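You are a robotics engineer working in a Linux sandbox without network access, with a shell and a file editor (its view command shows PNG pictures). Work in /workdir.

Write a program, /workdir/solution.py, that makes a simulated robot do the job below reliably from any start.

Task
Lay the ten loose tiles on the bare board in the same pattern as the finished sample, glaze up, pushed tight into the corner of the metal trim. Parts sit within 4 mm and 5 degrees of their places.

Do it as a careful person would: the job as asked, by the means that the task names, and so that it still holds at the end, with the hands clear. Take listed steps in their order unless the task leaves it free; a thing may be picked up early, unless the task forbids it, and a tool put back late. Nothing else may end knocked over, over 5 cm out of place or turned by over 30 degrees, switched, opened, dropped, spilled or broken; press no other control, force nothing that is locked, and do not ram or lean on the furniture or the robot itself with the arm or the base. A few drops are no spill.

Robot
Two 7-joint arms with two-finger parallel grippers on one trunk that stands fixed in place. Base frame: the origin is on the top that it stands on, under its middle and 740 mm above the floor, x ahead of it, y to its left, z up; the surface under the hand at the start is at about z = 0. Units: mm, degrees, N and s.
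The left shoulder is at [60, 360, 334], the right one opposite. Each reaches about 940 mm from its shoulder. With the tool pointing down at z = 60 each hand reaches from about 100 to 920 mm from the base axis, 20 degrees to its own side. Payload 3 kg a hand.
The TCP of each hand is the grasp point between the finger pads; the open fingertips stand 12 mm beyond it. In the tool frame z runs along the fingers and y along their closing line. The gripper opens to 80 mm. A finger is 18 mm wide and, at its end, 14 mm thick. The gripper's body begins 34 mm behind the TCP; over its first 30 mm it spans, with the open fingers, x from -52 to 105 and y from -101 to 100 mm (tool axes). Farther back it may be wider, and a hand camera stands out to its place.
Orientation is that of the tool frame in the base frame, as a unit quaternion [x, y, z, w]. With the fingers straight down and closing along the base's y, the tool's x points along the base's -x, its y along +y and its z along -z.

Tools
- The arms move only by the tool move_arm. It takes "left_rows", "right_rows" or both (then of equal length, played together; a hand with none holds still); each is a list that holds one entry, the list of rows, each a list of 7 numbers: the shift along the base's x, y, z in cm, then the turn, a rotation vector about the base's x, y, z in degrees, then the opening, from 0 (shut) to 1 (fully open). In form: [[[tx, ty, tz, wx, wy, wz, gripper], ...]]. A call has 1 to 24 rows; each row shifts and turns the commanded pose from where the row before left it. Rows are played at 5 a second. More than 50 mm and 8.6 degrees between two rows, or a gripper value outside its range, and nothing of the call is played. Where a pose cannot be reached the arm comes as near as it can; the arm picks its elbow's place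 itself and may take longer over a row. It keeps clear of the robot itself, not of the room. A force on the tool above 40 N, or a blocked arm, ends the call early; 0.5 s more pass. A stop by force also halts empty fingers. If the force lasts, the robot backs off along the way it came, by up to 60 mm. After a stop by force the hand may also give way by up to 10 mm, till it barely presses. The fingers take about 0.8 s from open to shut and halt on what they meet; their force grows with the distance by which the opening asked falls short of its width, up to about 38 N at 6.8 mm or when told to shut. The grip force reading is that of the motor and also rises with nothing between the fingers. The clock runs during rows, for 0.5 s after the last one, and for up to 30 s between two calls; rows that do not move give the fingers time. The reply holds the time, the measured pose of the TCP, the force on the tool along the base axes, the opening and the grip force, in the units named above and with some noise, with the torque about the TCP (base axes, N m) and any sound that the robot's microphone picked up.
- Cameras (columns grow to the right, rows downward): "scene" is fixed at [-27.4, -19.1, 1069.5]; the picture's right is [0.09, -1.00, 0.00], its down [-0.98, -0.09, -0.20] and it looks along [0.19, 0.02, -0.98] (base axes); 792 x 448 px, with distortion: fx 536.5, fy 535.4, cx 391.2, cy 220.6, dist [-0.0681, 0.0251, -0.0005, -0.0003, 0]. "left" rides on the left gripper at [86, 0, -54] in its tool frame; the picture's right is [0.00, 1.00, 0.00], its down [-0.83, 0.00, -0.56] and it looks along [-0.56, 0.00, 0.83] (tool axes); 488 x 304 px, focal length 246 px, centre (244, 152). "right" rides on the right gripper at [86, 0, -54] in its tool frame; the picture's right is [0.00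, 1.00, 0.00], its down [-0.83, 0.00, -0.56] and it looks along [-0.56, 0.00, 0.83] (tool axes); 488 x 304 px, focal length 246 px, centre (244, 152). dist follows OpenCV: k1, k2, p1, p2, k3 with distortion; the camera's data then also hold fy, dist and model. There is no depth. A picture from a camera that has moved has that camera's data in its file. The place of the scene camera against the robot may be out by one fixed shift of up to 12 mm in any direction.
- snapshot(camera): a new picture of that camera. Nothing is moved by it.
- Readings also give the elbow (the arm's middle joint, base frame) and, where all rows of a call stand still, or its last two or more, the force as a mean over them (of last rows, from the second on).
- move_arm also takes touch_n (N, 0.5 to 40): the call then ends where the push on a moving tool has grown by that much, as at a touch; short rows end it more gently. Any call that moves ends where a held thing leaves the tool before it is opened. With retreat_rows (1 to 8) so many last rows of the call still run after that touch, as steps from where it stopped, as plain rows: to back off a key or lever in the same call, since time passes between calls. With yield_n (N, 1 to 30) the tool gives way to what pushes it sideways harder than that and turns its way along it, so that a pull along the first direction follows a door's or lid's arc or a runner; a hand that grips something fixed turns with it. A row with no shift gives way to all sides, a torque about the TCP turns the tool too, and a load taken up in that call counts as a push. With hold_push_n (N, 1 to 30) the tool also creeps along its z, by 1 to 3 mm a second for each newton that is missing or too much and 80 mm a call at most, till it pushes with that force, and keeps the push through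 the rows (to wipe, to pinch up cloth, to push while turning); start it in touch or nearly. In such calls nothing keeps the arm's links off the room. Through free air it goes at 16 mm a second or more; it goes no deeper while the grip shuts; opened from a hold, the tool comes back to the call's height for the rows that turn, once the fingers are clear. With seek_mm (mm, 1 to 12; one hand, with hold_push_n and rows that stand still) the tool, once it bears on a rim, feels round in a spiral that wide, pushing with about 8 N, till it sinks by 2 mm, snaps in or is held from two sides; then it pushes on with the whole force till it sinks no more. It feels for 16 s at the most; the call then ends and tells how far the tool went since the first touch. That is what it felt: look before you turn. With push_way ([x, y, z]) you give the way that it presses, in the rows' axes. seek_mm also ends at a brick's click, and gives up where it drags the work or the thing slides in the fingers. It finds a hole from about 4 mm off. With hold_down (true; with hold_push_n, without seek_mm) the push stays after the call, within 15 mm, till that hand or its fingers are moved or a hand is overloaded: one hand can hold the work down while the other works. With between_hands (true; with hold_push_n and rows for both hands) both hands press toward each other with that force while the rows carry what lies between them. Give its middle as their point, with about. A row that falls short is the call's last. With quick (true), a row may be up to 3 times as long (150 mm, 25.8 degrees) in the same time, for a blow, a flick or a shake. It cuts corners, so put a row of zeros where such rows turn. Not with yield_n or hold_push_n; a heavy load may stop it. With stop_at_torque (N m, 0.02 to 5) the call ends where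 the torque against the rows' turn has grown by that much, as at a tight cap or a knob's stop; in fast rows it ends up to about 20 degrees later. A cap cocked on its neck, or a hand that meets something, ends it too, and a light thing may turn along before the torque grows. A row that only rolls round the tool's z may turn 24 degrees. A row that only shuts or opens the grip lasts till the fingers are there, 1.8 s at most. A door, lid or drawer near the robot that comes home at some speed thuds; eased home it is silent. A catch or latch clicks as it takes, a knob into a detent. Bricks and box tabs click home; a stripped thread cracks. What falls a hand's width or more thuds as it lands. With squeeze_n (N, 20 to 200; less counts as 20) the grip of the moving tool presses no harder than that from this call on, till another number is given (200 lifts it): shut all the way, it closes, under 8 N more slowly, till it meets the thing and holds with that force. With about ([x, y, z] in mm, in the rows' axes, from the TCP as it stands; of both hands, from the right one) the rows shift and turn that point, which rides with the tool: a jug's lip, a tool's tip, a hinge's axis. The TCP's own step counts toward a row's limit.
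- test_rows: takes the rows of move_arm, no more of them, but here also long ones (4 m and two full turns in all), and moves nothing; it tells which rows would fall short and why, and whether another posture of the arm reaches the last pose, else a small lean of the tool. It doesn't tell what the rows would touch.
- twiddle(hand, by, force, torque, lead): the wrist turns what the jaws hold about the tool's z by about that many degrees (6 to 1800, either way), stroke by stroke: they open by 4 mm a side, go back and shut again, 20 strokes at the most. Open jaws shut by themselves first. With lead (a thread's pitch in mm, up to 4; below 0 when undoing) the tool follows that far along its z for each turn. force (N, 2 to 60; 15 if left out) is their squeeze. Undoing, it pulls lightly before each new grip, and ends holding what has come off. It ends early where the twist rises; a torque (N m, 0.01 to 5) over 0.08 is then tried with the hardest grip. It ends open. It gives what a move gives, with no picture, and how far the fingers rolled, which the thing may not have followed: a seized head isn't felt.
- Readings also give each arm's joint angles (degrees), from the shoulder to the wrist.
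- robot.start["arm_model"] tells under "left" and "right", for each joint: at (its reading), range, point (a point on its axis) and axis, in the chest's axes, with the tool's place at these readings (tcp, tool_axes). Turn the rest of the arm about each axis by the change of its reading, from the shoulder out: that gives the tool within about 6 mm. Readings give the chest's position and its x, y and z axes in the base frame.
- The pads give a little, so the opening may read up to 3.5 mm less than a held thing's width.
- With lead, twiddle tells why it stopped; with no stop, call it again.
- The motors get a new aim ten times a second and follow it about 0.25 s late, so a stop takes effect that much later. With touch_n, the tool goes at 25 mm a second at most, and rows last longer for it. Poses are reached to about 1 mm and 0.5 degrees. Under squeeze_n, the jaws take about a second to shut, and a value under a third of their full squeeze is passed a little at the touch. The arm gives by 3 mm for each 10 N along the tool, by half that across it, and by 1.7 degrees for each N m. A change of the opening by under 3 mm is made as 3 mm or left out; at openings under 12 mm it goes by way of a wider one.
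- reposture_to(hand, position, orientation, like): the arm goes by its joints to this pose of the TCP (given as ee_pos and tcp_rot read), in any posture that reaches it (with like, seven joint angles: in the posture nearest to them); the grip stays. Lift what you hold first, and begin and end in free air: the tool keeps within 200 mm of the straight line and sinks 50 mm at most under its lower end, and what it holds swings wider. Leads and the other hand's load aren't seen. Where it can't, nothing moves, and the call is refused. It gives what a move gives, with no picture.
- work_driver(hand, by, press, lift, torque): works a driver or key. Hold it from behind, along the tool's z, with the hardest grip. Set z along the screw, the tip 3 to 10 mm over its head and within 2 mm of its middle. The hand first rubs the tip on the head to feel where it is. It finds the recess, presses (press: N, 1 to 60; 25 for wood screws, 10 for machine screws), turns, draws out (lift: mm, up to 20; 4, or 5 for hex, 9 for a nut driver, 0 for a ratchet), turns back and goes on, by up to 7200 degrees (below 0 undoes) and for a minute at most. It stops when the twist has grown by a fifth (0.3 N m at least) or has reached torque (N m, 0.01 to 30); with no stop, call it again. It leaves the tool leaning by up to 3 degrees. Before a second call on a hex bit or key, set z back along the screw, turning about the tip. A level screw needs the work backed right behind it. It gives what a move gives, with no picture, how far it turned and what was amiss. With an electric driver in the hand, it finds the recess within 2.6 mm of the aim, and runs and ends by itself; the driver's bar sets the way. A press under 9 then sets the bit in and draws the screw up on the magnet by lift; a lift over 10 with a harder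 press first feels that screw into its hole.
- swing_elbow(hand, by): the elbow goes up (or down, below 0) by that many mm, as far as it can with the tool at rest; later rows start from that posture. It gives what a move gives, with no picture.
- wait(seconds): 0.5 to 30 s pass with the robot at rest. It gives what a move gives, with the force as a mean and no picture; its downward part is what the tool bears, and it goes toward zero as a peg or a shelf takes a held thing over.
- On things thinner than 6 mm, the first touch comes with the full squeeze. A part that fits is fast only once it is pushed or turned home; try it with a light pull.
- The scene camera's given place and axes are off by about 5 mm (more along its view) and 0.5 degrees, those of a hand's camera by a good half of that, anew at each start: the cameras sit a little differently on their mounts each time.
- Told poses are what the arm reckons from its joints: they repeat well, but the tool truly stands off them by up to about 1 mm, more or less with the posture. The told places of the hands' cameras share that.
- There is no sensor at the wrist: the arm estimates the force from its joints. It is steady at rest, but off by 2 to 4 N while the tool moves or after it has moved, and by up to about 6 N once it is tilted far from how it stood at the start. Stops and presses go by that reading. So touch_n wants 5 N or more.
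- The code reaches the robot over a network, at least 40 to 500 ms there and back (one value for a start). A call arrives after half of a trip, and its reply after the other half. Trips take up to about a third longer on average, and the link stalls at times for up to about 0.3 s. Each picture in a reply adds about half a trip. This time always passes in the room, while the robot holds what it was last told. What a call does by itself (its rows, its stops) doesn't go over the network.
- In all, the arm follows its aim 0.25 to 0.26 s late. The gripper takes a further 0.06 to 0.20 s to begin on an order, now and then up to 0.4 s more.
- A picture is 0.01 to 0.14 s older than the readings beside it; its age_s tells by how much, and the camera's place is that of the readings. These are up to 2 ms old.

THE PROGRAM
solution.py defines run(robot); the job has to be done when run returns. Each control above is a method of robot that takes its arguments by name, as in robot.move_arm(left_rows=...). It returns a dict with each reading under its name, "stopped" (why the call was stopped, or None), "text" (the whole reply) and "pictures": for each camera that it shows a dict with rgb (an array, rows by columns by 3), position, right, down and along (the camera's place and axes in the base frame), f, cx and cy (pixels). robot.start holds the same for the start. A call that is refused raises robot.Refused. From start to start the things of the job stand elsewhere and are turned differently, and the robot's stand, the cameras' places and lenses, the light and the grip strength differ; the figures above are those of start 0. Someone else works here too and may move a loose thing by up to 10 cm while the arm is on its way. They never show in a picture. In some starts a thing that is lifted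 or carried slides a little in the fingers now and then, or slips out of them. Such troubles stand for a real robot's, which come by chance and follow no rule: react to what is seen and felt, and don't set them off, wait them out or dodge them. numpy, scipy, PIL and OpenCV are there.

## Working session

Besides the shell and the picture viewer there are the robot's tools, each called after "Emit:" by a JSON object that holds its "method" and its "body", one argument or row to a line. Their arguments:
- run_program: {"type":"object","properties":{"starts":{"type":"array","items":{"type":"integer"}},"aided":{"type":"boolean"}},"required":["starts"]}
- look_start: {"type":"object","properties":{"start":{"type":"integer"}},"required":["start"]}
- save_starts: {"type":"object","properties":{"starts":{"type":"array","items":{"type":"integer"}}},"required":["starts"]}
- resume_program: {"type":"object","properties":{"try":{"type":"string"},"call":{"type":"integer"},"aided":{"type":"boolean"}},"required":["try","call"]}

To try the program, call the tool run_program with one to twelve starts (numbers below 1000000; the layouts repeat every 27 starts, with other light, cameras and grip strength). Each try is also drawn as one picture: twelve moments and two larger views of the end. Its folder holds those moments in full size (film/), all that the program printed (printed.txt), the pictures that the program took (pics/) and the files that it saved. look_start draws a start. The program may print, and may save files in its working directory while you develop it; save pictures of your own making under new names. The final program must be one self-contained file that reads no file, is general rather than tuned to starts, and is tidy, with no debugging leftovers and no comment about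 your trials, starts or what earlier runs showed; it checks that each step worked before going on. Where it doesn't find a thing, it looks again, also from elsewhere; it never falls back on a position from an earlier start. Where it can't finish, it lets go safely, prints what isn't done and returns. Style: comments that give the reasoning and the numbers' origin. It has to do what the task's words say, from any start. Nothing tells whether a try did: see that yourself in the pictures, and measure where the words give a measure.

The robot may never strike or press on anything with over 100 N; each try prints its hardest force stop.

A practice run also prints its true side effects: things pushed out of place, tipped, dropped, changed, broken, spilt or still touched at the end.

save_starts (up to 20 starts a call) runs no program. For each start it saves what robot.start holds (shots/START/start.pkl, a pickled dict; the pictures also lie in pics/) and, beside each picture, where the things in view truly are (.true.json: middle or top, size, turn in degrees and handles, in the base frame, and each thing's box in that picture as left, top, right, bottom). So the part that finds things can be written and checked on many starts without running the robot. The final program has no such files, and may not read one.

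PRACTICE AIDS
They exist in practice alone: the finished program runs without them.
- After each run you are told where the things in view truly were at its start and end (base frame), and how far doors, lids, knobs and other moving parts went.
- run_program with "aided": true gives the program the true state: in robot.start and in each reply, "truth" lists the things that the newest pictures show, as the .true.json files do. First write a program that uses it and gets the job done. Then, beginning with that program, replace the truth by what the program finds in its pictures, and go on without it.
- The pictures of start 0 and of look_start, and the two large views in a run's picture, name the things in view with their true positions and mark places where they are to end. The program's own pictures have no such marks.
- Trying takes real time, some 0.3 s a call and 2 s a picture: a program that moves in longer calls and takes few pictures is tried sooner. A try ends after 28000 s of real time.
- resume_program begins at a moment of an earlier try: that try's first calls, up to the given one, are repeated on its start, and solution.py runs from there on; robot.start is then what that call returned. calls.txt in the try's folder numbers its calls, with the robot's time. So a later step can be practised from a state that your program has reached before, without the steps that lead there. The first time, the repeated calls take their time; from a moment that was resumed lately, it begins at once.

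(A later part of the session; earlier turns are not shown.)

View /workdir/runs/025_start1020/film.png

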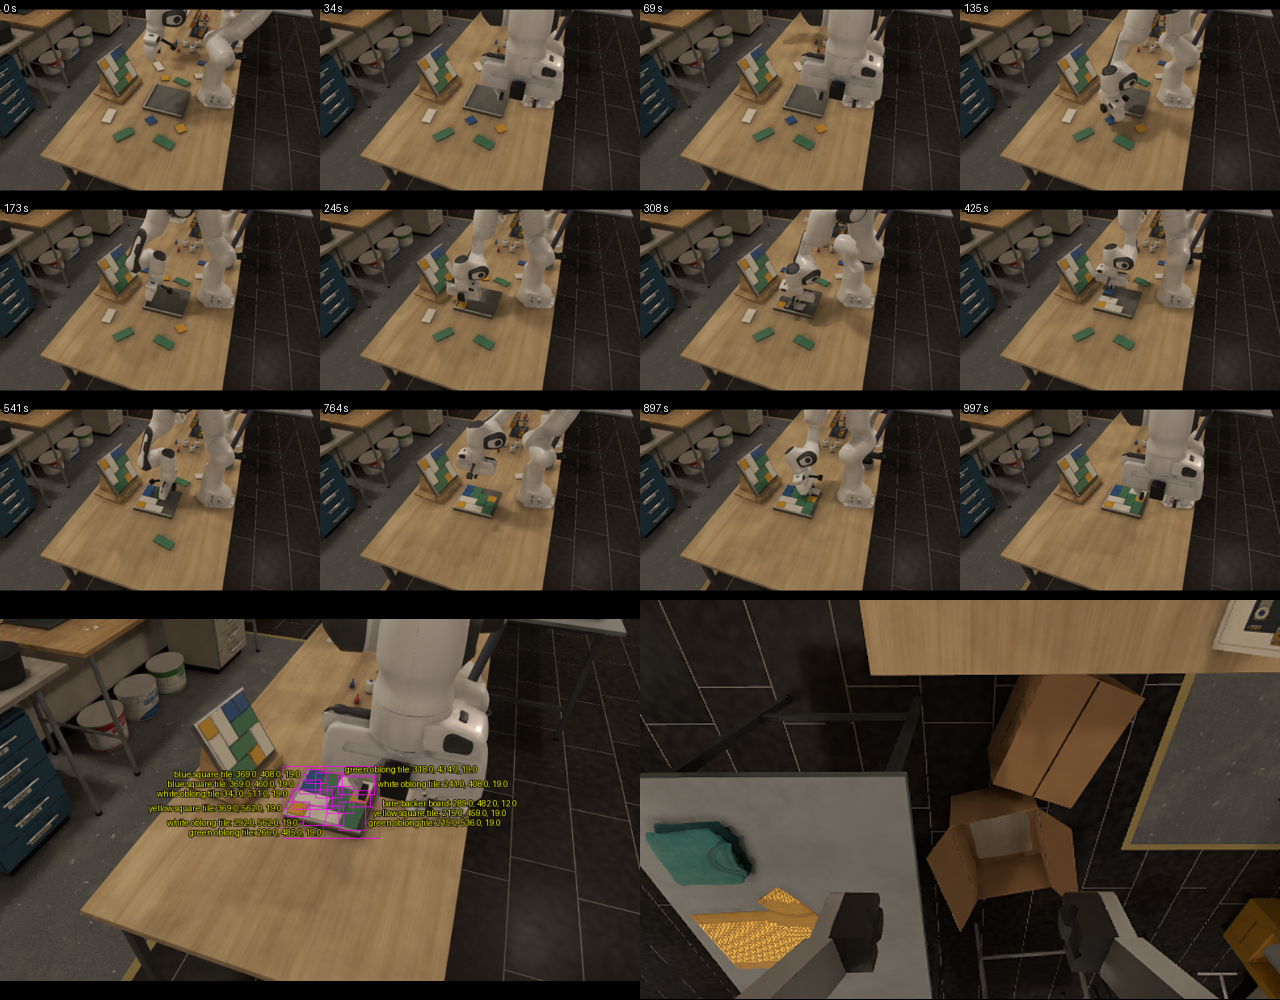

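```bash
cd /workdir && sed -n 330,900p solution.py
```

```text
    def move_board(self, pose):
        """The board takes along what lies on it."""
        change = pose @ inverse(self.board.pose)
        for thing in self.laid + self.strays() + [self.board]:
            thing.pose = change @ thing.pose

    def supposing(self, board, laid, loose):
        """A scene to plan in, with the board at a pose and tiles laid at places on it."""
        scene = copy.copy(self)
        scene.board, scene.loose = Board(board), loose
        scene.laid = [place.at(board @ place.pose) for place in laid]
        return scene

    def without(self, tile):
        scene = copy.copy(self)
        scene.loose = [other for other in self.loose if other is not tile]
        return scene

    def inside_table(self, point):
        """How far inside the table's edge a point is."""
        return cv2.pointPolygonTest(self.table, (float(point[0]), float(point[1])), True)


# ---------------------------------------------------------------------------------------------
# The arms: kinematics and outline
# ---------------------------------------------------------------------------------------------

# Link lengths are the distances between the joint points of robot.start["arm_model"].
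UPPER_ARM, FOREARM, ELBOW_OFFSET, WRIST_OFFSET, WRIST_TO_TCP = 316.0, 384.0, 82.5, 88.0, 207.0
# Each joint's frame in the frame before it (modified Denavit-Hartenberg convention).
JOINT_FRAMES = [turn("x", twist) @ shift(a, 0, d) for twist, a, d in (
    (0, 0, 0), (-90, 0, 0), (90, 0, UPPER_ARM), (90, ELBOW_OFFSET, 0),
    (-90, -ELBOW_OFFSET, FOREARM), (90, 0, 0), (90, WRIST_OFFSET, 0))]
FINGER_TIP, FINGER_WIDTH, FINGER_THICKNESS, FULL_OPENING = 12.0, 18.0, 14.0, 80.0

# The robot's outline as balls (x, y, z, radius), sized from side views of it.
LINK_BALLS = [np.array(balls, float) for balls in (
    [(0, -75, 0, 56), (0, -30, 0, 60), (0, -25, -65, 60), (0, -5, -120, 58), (0, 0, -170, 57)],
    [(0, 0, 30, 60), (0, 0, 75, 56), (0, -65, 25, 60), (0, -120, 5, 58), (0, -170, 0, 57)],
    [(0, 0, -100, 58), (30, 20, -55, 58), (82, 25, 0, 55), (82, 60, 0, 52)],
    [(0, 0, 25, 55), (0, 0, 60, 52), (-45, 45, 25, 58), (-82, 100, 0, 57)],
    [(0, 0, -225, 56), (0, 35, -185, 48), (0, 72, -140, 33), (0, 84, -100, 31), (0, 88, -58, 36),
     (0, 35, 0, 50), (0, 80, 0, 50)],
    [(0, 0, 0, 50), (45, 0, 0, 48), (88, 38, 0, 46), (88, -10, 0, 46)],
    [(0, 0, 50, 46), (0, 0, 80, 45)])]
HAND_BALLS = np.array(
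    [(0, y, z, 25) for y in (-79, -53, -27, 0, 27, 53, 79) for z in (-57, -92)]
    + [(91, 0, -70, 21), (62, 0, -84, 12), (38, 0, -94, 14), (-27, 0, -62, 25),
       (0, 62, -135, 30), (0, -62, -135, 30)], float)
PEDESTAL_BALLS = np.array(       # from the foot of an arm's first axis
    [(0, 0, 15, 74), (-2, 0, 65, 66), (0, 0, 115, 58), (-60, 0, 65, 66), (-55, 38, 15, 56),
     (-55, -38, 15, 56), (-105, 42, 15, 54), (-105, -42, 15, 54)], float)
POST_BALLS = np.array(           # the post between the arms: foot, cross bar and leaning pole
    [(0, 0, 18, 52), (0, 0, 55, 44)]
    + [(x, y, 93, 20) for x in (-100, -65, -30, 5, 35, 63) for y in (-11, 11)]
    + [(-0.26 * rise, 0, 115 + rise, 25) for rise in range(0, 780, 30)], float)


def finger_balls(opening):
    """Small balls along the edges of the two fingertips, larger ones up the fingers."""
    r = 3.0
    inner, outer = opening / 2 + r, opening / 2 + FINGER_THICKNESS - r
    across = FINGER_WIDTH / 2 - r
    one = [(x, y, z, r) for x in (-across, across) for y in (inner, outer)
           for z in (FINGER_TIP - r, 0)]
    one += [(0, opening / 2 + 10, -12, 10), (0, opening / 2 + 17, -26, 11)]
    return np.vstack([one, np.multiply(one, (1, -1, 1, 1))])


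def carry_balls(poses, balls):
    """Balls given in a frame, at each of n poses of that frame: (n, balls, 4)."""
    centres = (poses[:, :3, :3] @ balls[:, :3].T).transpose(0, 2, 1) + poses[:, None, :3, 3]
    return np.concatenate([centres, np.broadcast_to(balls[:, 3:], (*centres.shape[:2], 1))], -1)


def ball_gaps(a, b):
    """Least gap between the balls a (n, i, 4) and b (n or 1, j, 4), for each n."""
    p, q = a[..., :3], b[..., :3]
    squares = (p * p).sum(-1)[:, :, None] + (q * q).sum(-1)[:, None] - 2 * p @ q.transpose(0, 2, 1)
    return (np.sqrt(np.maximum(squares, 0)) - a[:, :, None, 3] - b[:, None, :, 3]).min((1, 2))


class Arm:
    """One arm. A posture is its seven angles about the z axes of JOINT_FRAMES."""

    def __init__(self, name, start):
        model = start["arm_model"][name]
        self.name = name
        self.side = 1 if name == "left" else -1
        self.shoulder = np.add(start["chest position"], model["point"][0])
        # The left arm and its readings mirror the right one.
        self.signs = np.array([-self.side, 1, -self.side, -1, -self.side, -1, -self.side])
        self.zeros = np.array([0, 0, 0, 0, 0, 180, 0])
        self.limits = np.sort(self.posture_of(np.transpose(model["range"])), axis=0)
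        self.tool_frame = shift(z=WRIST_TO_TCP) @ turn("z", 180)
        mirrors = itertools.cycle([(1, -self.side, 1, 1), (1, 1, -self.side, 1)])
        self.link_balls = [balls * mirror for balls, mirror in zip(LINK_BALLS, mirrors)]
        # Pointing outward with the hand half a metre up, the arm is out of the other one's way.
        self.parked = np.array([90 * self.side, 12, 0, -75, 0, 87, 0], float)
        self.opening = FULL_OPENING
        self.letdowns = []                  # (tool pose, blame) where a step has failed
        self.refusals = []                  # pairs of postures that the controller wouldn't link
        self.chance = np.random.default_rng(0)
        self.read(start)
        self.aim = self.pose                # the commanded pose, which rows count from
        picture = start["pictures"][name]
        camera = shift(*picture["position"])
        axes = np.transpose([picture["right"], picture["down"], picture["along"]])
        camera[:3, :3] = Rotation.from_matrix(axes).as_matrix()
        self.mount = inverse(self.pose) @ camera    # the camera in the tool frame; refined later
        self.woods = []                     # the table's colour in each of its pictures

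    def posture_of(self, readings):
        return self.zeros + self.signs * np.asarray(readings, float)

    def readings_of(self, posture):
        return ((posture - self.zeros) * self.signs).tolist()

    def read(self, reply):
        self.posture = self.posture_of(reply[self.name + "_joint angles"])
        self.pose = shift(*reply[self.name + "_ee_pos"])
        self.pose[:3, :3] = Rotation.from_quat(reply[self.name + "_tcp_rot"]).as_matrix()
        self.width = reply[self.name + "_gripper_width"]

    def is_parked(self):
        return np.abs(self.posture - self.parked).max() < 10

    def idleness(self):
        """A small penalty for changing arms."""
        return 0.8 * self.is_parked()

    def frames(self, postures):
        """Poses of the seven links and of the tool, each (n, 4, 4)."""
        angles = np.radians(np.atleast_2d(postures))
        pose = shift(*self.shoulder)[None]
        frames = []
        for joint_frame, angle in zip(JOINT_FRAMES, angles.T):
            spin = np.tile(np.eye(4), (len(angle), 1, 1))
            spin[:, 0, 0] = spin[:, 1, 1] = np.cos(angle)
            spin[:, 1, 0], spin[:, 0, 1] = np.sin(angle), -np.sin(angle)
            pose = pose @ joint_frame @ spin
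            frames.append(pose)
        return frames + [pose @ self.tool_frame]

    def tool_at(self, posture):
        return self.frames(posture)[-1][0]

    def balls(self, frames):
        """The outline of each link and of the hand."""
        return [carry_balls(*pair) for pair in zip(frames, self.link_balls + [HAND_BALLS])]

    def outline(self, posture):
        return np.concatenate(self.balls(self.frames(posture)), axis=1)

    def postures_for(self, tool):
        """All postures that put the tool at a pose, one for every 4 degrees of the spare joint.

        The wrist lies on a circle round the tool's axis. Its distance from the shoulder fixes
        the elbow's angle; the other joints then follow in closed form, with two ways each for
        the wrist's bend and for the shoulder.
        """
        flange = tool @ inverse(self.tool_frame)
        outward = flange[:3, :3].T @ ((flange[:3, 3] - self.shoulder) * (1, 1, 0))
        q7 = np.radians(np.arange(-180, 180, 4.0)) - np.arctan2(outward[1], outward[0])
        q7, bend, flip = (a.ravel() for a in np.meshgrid(q7, (1, -1), (1, -1)))

        def mix(angle, a, b):
            return np.cos(angle)[:, None] * a + np.sin(angle)[:, None] * b

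        def dot(a, b):
            return (a * b).sum(-1)

        x6, y6 = mix(-q7, flange[:3, 0], flange[:3, 1]), -flange[:3, 2]
        back = self.shoulder - (flange[:3, 3] - WRIST_OFFSET * x6)
        upper, lower = np.hypot(UPPER_ARM, ELBOW_OFFSET), np.hypot(FOREARM, ELBOW_OFFSET)
        folded = np.arctan2(UPPER_ARM, ELBOW_OFFSET) + np.arctan2(FOREARM, ELBOW_OFFSET) - 2 * np.pi
        with np.errstate(invalid="ignore"):     # out of reach gives NaN, which is sorted out below
            q4 = folded + np.arccos((upper ** 2 + lower ** 2 - dot(back, back)) / 2 / upper / lower)
            back_x = ELBOW_OFFSET * (1 - np.cos(q4)) - UPPER_ARM * np.sin(q4)
            back_y = ELBOW_OFFSET * np.sin(q4) - UPPER_ARM * np.cos(q4) - FOREARM
            u, v = dot(back, x6), dot(back, y6)
            q6 = np.arctan2(u, v) + bend * np.arccos(back_y / np.hypot(u, v))
            z5, x5 = mix(q6, y6, x6), mix(-q6, x6, y6)
            x4 = (back - back_y[:, None] * z5) / back_x[:, None]
            q5 = np.arctan2(dot(np.cross(x4, x5), z5), dot(x4, x5))
            x3, z3 = mix(-q4, x4, z5), mix(q4, z5, x4)
            q1 = np.arctan2(flip * z3[:, 1], flip * z3[:, 0])
            q2 = flip * np.arccos(np.clip(z3[:, 2], -1, 1))
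            q3 = np.arctan2(flip * np.cross(z3, x3)[:, 2], -flip * x3[:, 2])
            middle = self.limits.mean(0)
            postures = middle + wrap(np.degrees([q1, q2, q3, q4, q5, q6, q7]).T - middle)
            return postures[self.joint_room(postures).min(-1) > 2]

    def joint_room(self, postures):
        return np.minimum(postures - self.limits[0], self.limits[1] - postures)

    def awkwardness(self, postures):
        """0 to 1 for an easy posture; more near a joint's end or a singularity, or twisted."""
        frames = self.frames(postures)
        axes = np.stack([frame[:, :3, 2] for frame in frames[:7]], 1)
        levers = np.stack([frames[7][:, :3, 3] - frame[:, :3, 3] for frame in frames[:7]], 1)
        jacobian = np.concatenate([np.cross(axes, levers) / UPPER_ARM, axes], -1)
        agility = np.linalg.svd(jacobian, compute_uv=False)[:, -1]
        cramped = np.clip(1 - self.joint_room(postures) / (20, 15, 20, 10, 20, 15, 25), 0, 1)
        twist = np.abs(frames[3][:, 2, 2]) + np.abs(postures[:, [2, 4]]).sum(-1) / 180
        low_elbow = np.clip((450 - frames[3][:, 2, 3]) / 100, 0, None)
        leaning_back = np.clip((-35 - postures[:, 1]) / 8, 0, None)
        stiff = np.clip(1 - agility / 0.22, 0, 1)
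        return 4 * (cramped ** 2).sum(-1) + 8 * stiff ** 2 + twist + low_elbow + leaning_back


# ---------------------------------------------------------------------------------------------
# Finding clear postures and ways
# ---------------------------------------------------------------------------------------------

# The controller keeps the hand about 105 mm from either arm's first axis and about 20 mm from
# other links (test_rows tells so). Planning with a little more keeps it from cutting a move short.
COLUMN_RADIUS, LINK_MARGIN, POST_MARGIN = 109.0, 26.0, 12.0
TRAVEL_MARGIN = 8.0              # on top of the working margins, for moves through free air
HOVER = 45.0                     # fingertips or a carried tile: 20 mm over the laid tiles


def fixed_balls(arms):
    return np.vstack([POST_BALLS] + [PEDESTAL_BALLS + (*arm.shoulder[:2], 0, 0) for arm in arms])


class Space:
    """Where one arm may be while the other stands in a given posture."""

    def __init__(self, arm, other, other_posture, scene, without=None):
        self.arm, self.scene = arm, scene
        self.other = other.outline(other_posture)
        self.shoulders = arm.shoulder, other.shoulder
        self.fixed = fixed_balls([arm, other])[None]
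        self.tall, self.low = scene.tall_boxes(), scene.low_boxes(without)
        self.known = {}

    def robot_gaps(self, balls):
        gaps = [ball_gaps(balls, self.fixed) - POST_MARGIN,
                ball_gaps(balls, self.other) - LINK_MARGIN]
        for shoulder in self.shoulders:
            away = balls[..., :3] - shoulder
            away[..., 2] = np.maximum(away[..., 2], 0)
            gaps.append((length(away) - balls[..., 3]).min(-1) - COLUMN_RADIUS)
        return np.min(gaps, 0)

    def room_gaps(self, balls):
        """Spare room to the table top and to all that stands on it."""
        low = (balls[..., :3] - balls[..., 3:]).min((0, 1)) - 2 * TRAVEL_MARGIN
        high = (balls[..., :3] + balls[..., 3:]).max((0, 1)) + 2 * TRAVEL_MARGIN
        near = []
        for pose, half in self.tall + (self.low if low[2] < HOVER else []):
            extent = np.abs(pose[:3, :3]) @ half
            if (pose[:3, 3] + extent > low).all() and (pose[:3, 3] - extent < high).all():
                near.append((pose, half))
        return np.minimum(box_gaps(balls, near), balls[..., 2] - balls[..., 3]).min(-1)

    def hand_gaps(self, tools, opening, load=None):
        """Spare room (to the robot, to the room) of hand, fingers and load at each tool pose."""
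        hand = carry_balls(tools, np.vstack([HAND_BALLS, finger_balls(opening)]))
        robot = self.robot_gaps(hand)
        hand[:, :len(HAND_BALLS), 3] += 4   # the body's corners stand out between its balls
        if load is not None:
            carried = carry_balls(tools, load.balls())
            robot = np.minimum(robot, ball_gaps(carried, self.fixed) - LOW_MARGIN)
            hand = np.concatenate([hand, carried], 1)
        return np.array([robot, self.room_gaps(hand)])

    def is_roomy(self, tools, opening, load):
        """Whether each tool pose is fit to travel through."""
        robot, room = self.hand_gaps(tools, opening, load)
        return (robot > 0) & (room > TRAVEL_MARGIN)

    def link_gaps(self, frames):
        """Spare room (to the robot, to the room) of the arm's links in each posture."""
        links = self.arm.balls(frames)
        upper, elbow, wrist = (np.concatenate(part, 1)
                               for part in (links[:2], links[2:4], links[4:7]))
        robot = np.min([self.robot_gaps(wrist),
                        ball_gaps(elbow, self.fixed) - LINK_MARGIN,
                        ball_gaps(np.concatenate([upper, elbow], 1), self.other) - LINK_MARGIN,
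                        ball_gaps(np.concatenate([wrist, links[7]], 1), upper) - LINK_MARGIN,
                        ball_gaps(links[7], links[4][:, :5]) - POST_MARGIN], 0)
        room = self.room_gaps(np.concatenate([elbow, wrist], 1)) - TALL_MARGIN
        return np.array([robot, room])

    def postures_for(self, tool):
        """The postures for a tool pose with their costs, infinite where a link isn't clear."""
        key = tool.round(2).tobytes()
            postures = self.arm.postures_for(tool)
            costs = np.empty(0)
            if len(postures):
                gaps = self.link_gaps(self.arm.frames(postures)).min(0)
                costs = self.arm.awkwardness(postures) + np.clip(1 - gaps / 15, 0, 1)
                costs[gaps < 0] = np.inf
            self.known[key] = postures, costs

    def stance(self, tools, opening, load=None, gripping=False):
        """The postures from which straight rows lead through these tool poses, or None.

        In rows the controller moves the joints as little as it can, so each posture is followed
        to its nearest one at the next pose. The first pose has to be fit for travelling to.
        A gripping hand mustn't have its forearm rolled over: it can't roll back and stay level.
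        """
        gaps = self.hand_gaps(np.array(tools), opening, load)
        if gaps.min() < 0 or gaps[1, 0] < TRAVEL_MARGIN / 2:
            return None
        entries, costs = self.postures_for(tools[0])
        usable = np.isfinite(costs) & (np.abs(entries[:, 4]) < (80 if gripping else 180))
        entries, costs = entries[usable], costs[usable]
        reached = entries
        for before, tool in zip(tools, tools[1:]):
            if not np.isfinite(costs).any():
                return None
            postures, next_costs = self.postures_for(tool)
            if not len(postures):
                return None
            moves = length(reached[:, None] - postures[None])
            nearest = moves.argmin(1)
            costs = np.maximum(costs, next_costs[nearest])
            costs[moves.min(1) > 15 + 0.5 * length(tool[:3, 3] - before[:3, 3])] = np.inf
            reached = postures[nearest]
        blame = sum(part for tool, part in self.arm.letdowns if apart(tool, tools[0]) < 12
                    and length(np.concatenate(step_between(tools[0], tool))) < 12)
        if not np.isfinite(costs).any() or blame > 2 * Blocked.blame:
            return None
        costs = costs + np.clip(1 - gaps[0].min() / 12, 0, 1) + blame
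        good = costs < costs.min() + 1
        return Stance(self.arm, tools, opening, entries[good], costs[good])

    def sweep(self, start, end):
        """Postures from start to end by the joints, so close that no part moves much over 10 mm."""
        levers = np.array([700, 700, 500, 500, 250, 250, 110])
        count = int(length(np.radians(end - start) * levers) / 10) + 2
        return np.linspace(start, end, count)

    def is_clear(self, frames, opening, load, slack=1.0):
        """Whether a sweep keeps its margins. From an end short of one, the gap must grow."""
        def keeps(gaps):
            so_far = np.maximum.accumulate(gaps, 1)
            to_come = np.maximum.accumulate(gaps[:, ::-1], 1)[:, ::-1]
            needed = np.minimum(np.minimum(so_far, to_come), [[0], [TRAVEL_MARGIN]])
            return (gaps > needed - slack).all()

        return keeps(self.hand_gaps(frames[-1], opening, load)) and keeps(self.link_gaps(frames))

    def hops(self, start, end, opening, load, halvings=3):
        """The postures by which reposture_to gets from start to end in the clear, or None.

        It allows 200 mm off the straight line and 50 mm under its lower end, and refuses to tilt a
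        load by more than about 9 degrees. A load is also kept low and over the table, so that it
        lands flat if it slips. A hop that breaks one of these rules is halved.
        """
        frames = self.arm.frames(self.sweep(start, end))
        points, middle = frames[-1][:, :3, 3], (start + end) / 2
        detour = points - np.linspace(points[0], points[-1], len(points))
        fine = length(detour).max() < 170 and points[:, 2].min() > points[[0, -1], 2].min() - 35
        if load is not None:
            carried = frames[-1] @ load.pose
            if min(map(self.scene.inside_table, carried[::3, :2, 3])) < 0:
                return None
            fine &= tilt_of(carried).max() < 6
            fine &= -6 < detour[:, 2].min() and detour[:, 2].max() < 20
        refused = any(length(start - a) + length(end - b) < 20 for a, b in self.arm.refusals)
        if fine and not refused:
            return [end] if self.is_clear(frames, opening, load) else None
        if not halvings:
            return None
        if load is not None:
            halfway = carried[len(carried) // 2]
            level = flat_pose(*halfway[:2, 3], yaw_of(halfway), carried[[0, -1], 2, 3].mean())
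            postures = self.arm.postures_for(level @ inverse(load.pose))
            near = postures[length(postures - middle) < 0.4 * length(end - start)]
            if not len(near):
                return None
            middle = near[length(near - middle).argmin()]
        frames = self.arm.frames(middle)
        if not self.is_roomy(frames[-1], opening, load)[0] or self.link_gaps(frames).min() < 0:
            return None
        first = self.hops(start, middle, opening, load, halvings - 1)
        second = first and self.hops(middle, end, opening, load, halvings - 1)
        return second and first + second

    def waypoints(self, start, goal, opening, load):
        """Clear postures scattered between two tool poses and close round each; low with a load."""
        low, chance = load is not None, self.arm.chance
        grip = inverse(load.pose) if low else FINGERS_DOWN
        rises = (0, 15) if low else (0, 60, 160, 300)
        tools = [shift(z=rise) @ end for end in (start, goal) for rise in rises]
        tools += [shift(*chance.normal(0, 70, 2)) @ end for end in (start, goal) for _ in range(12)]
        for _ in range(60):
            x, y, z = chance.normal(start[:3, 3] + chance.uniform() * (goal - start)[:3, 3], 130)
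            z = HOVER if low else chance.uniform(100, max(380, z))
            tools.append(flat_pose(x, y, chance.uniform(-180, 180), z) @ grip)
        found = []
        for tool in itertools.compress(tools, self.is_roomy(np.array(tools), opening, load)):
            postures, costs = self.postures_for(tool)
            order = np.argsort(costs + chance.uniform(0, 1, len(costs)))[:2]
            found += [postures[i] for i in order if costs[i] < 5]
        return found

    def route(self, stance, opening, load=None):
        """Postures that lead from the present one into a stance, or None."""
        start = self.arm.posture
        order = np.argsort(stance.costs + length(stance.postures - start) / 300)[:12:2]
        goals, costs = stance.postures[order], stance.costs[order]
        between = stance.way
        for _ in range(4):
            way = self.search(np.array([*goals, start, *between]), 300 * costs, opening, load)
            if way:
                stance.way = way
                break
            between = self.waypoints(self.arm.pose, stance.tools[0], opening, load)
        return way

    def search(self, nodes, goal_costs, opening, load):
        """A* over the nodes (goals first, then the start); a link is only tested when it is due."""
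        goals = len(goal_costs)
        efforts = length(nodes[:, None] - nodes[None]) + 30
        to_go = (efforts[:, :goals] + goal_costs).min(1)
        to_go[:goals] = goal_costs
        queue, ways, tests = [(0.0, 0.0, goals, goals)], {}, 0
        while queue and tests < 400:
            _, spent, node, parent = heapq.heappop(queue)
            if node in ways:
                continue
            tests += 1
            link = self.hops(nodes[parent], nodes[node], opening, load) if ways else []
            if link is None:
                continue
            ways[node] = ways.get(parent, []) + link
            if node < goals:
                return ways[node]
            for following in np.argsort(efforts[node])[:25].tolist() + list(range(goals)):
                if following not in ways:
                    total = spent + efforts[node, following]
                    heapq.heappush(queue, (total + 1.5 * to_go[following], total, following, node))
        return None


class Stance:
    """Tool poses that one arm can run through in rows, and the postures to begin from."""

    def __init__(self, arm, tools, opening, postures, costs):
        self.arm, self.tools, self.opening = arm, tools, opening
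        self.postures, self.costs = postures, costs
        self.cost = costs.min()
        self.way = []                       # the last route that was found into it


def cheapest(options, make, bound=np.inf):
    """The best of (penalty, *arguments) options; make gives a thing with a cost, or None."""
    best = None
    for penalty, *arguments in sorted(options, key=lambda option: option[0]):
        if penalty >= bound - 0.1:
            break
        made = make(*arguments)
        if made is not None and made.cost + penalty < bound:
            made.cost += penalty
            best, bound = made, made.cost
    return best


# ---------------------------------------------------------------------------------------------
# Pictures
# ---------------------------------------------------------------------------------------------

# A colour is (log red/green, log blue/green, log green); shadows change the last number alone.
# Shades are given relative to the table's wood in the same picture, which takes out the camera's
# cast and exposure. The glazes are set a little pale, as the lamps' sheen makes them.
WOOD = np.array([0.22, -0.35, 4.7])
SHADES = {"yellow": (0.05, -0.50, 0.05), "blue": (-0.42, 0.55, -0.35),
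          "green": (-0.46, 0.06, -0.15), "white": (-0.13, 0.21, 0.35),
          "grey": (-0.14, 0.22, -0.40), "wood": (0, 0, 0)}
SHADE = {name: index for index, name in enumerate([*SHADES, "other", "unseen"])}


def log_colours(rgb):
    red, green, blue = np.moveaxis(np.log(rgb + 4), -1, 0)      # 4: the grain in the dark
    return np.stack([red - green, blue - green, green], -1)


def hidden_by_boxes(eye, points, boxes):
    """Whether a box hides each point from the eye. Shrunk by a hair, none hides its own edges."""
    hidden = np.zeros(points.shape[:-1], bool)
    for pose, half in boxes:
        start, rays = (eye - pose[:3, 3]) @ pose[:3, :3], (points - eye) @ pose[:3, :3] + 1e-9
        a, b = (half - 0.05 - start) / rays, (0.05 - half - start) / rays
        hidden |= np.maximum(np.minimum(a, b).max(-1), 0) < np.minimum(np.maximum(a, b).min(-1), 1)
    return hidden


class View:
    """A hand camera's picture, with the shade of each pixel. Where the robot is, it is unseen."""

    def __init__(self, picture, arm, robot_balls):
        self.arm, self.tool, self.width = arm, arm.pose, arm.width
        self.focal, self.centre = picture["f"], np.array([picture["cx"], picture["cy"]]) - 0.5
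        self.rgb = np.asarray(picture["rgb"], np.float32)
        self.shades = self.sort_colours()
        self.shades[self.robot_mask(robot_balls)] = SHADE["unseen"]

    def sort_colours(self):
        colours = log_colours(cv2.GaussianBlur(self.rgb, (0, 0), 0.7))
        # Casts go to about 0.15 and exposures to about 0.3; the floor is much darker.
        wooden = (length((colours - WOOD)[..., :2]) < 0.22) & (np.abs(colours - WOOD)[..., 2] < 0.6)
        if wooden.mean() > 0.1:
            self.arm.woods.append(np.median(colours[wooden], axis=0))
        self.wood = np.median(self.arm.woods or [WOOD], axis=0)
        distances = [length((colours - self.wood - shade) * (1, 1, 0.15))
                     for shade in SHADES.values()]
        return np.argmin(distances + [np.full_like(distances[0], 0.45)], axis=0)

    def robot_mask(self, robot_balls):
        finger = np.array([(0, 7, 3, 13), (0, 12, -9, 14), (0, 19, -20, 17), (0, 24, -32, 20)])
        finger = finger + (0, self.width / 2, 0, 0)
        camera = inverse(self.pose)[None]
        balls = np.vstack([carry_balls(camera @ self.tool, finger * (1, side, 1, 1))[0]
                           for side in (1, -1)] + [carry_balls(camera, robot_balls)[0]])
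        rows, columns = self.shades.shape
        pixels = np.dstack(np.meshgrid(np.arange(1.5, columns, 4), np.arange(1.5, rows, 4)))
        rays = np.dstack([pixels - self.centre, np.full(pixels.shape[:2], self.focal)])
        along = np.maximum(rays @ balls[:, :3].T / length(rays)[..., None], 0)
        covered = (length(balls[:, :3]) ** 2 - along ** 2 < balls[:, 3] ** 2).any(-1)
        mask = cv2.resize(covered.astype(np.uint8), (columns, rows)) > 0
        return np.pad(mask[3:-3, 3:-3], 3, constant_values=True)

    @property
    def pose(self):
        return self.tool @ self.arm.mount

    def project(self, points):
        local = apply(inverse(self.pose), points)
        return self.centre + self.focal * local[..., :2] / np.maximum(local[..., 2:], 1e-3)

    def shades_at(self, points, solids=()):
        limits = np.subtract(self.shades.shape[::-1], 1)
        pixels = np.clip(self.project(points), 0, limits).round().astype(int)
        shades = self.shades[pixels[..., 1], pixels[..., 0]]
        seen = shades != SHADE["unseen"]
        seen[seen] = ~hidden_by_boxes(self.pose[:3, 3], points[seen], solids)
        return np.where(seen, shades, SHADE["unseen"])

    def pick(self, image, pixels):
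        """Values of an image at a two-dimensional array of pixels."""
        pixels = np.clip(pixels, -10, 10000).astype(np.float32)
        return cv2.remap(image, pixels, None, cv2.INTER_LINEAR, borderMode=cv2.BORDER_REPLICATE)


# ---------------------------------------------------------------------------------------------
# Measuring a thing by its edges
# ---------------------------------------------------------------------------------------------

FLAT, FREE = [0, 1, 5], [0, 1, 2, 3, 4, 5]      # which numbers of a nudge may change


class Pad:
    """A finger's black pad as its hand's camera sees it: a mark that is fixed to the tool."""

    # Tip, flank, heel and back edge, measured with cameras that were calibrated on the board.
    LINES = np.array([[(7, 2, 10.3), (7, 10, 10.3)], [(7, 10.6, 8), (7, 10.6, -3)],
                      [(6, 9.7, -5), (-7, 9.7, -5)], [(-8, 8, -6.6), (-8, 1, -6.6)]])

    def __init__(self, view, side):
        self.pose, self.side = view.tool @ shift(y=side * view.width / 2), side

    def edges(self):
        lines = self.LINES * (1, self.side, 1)
```

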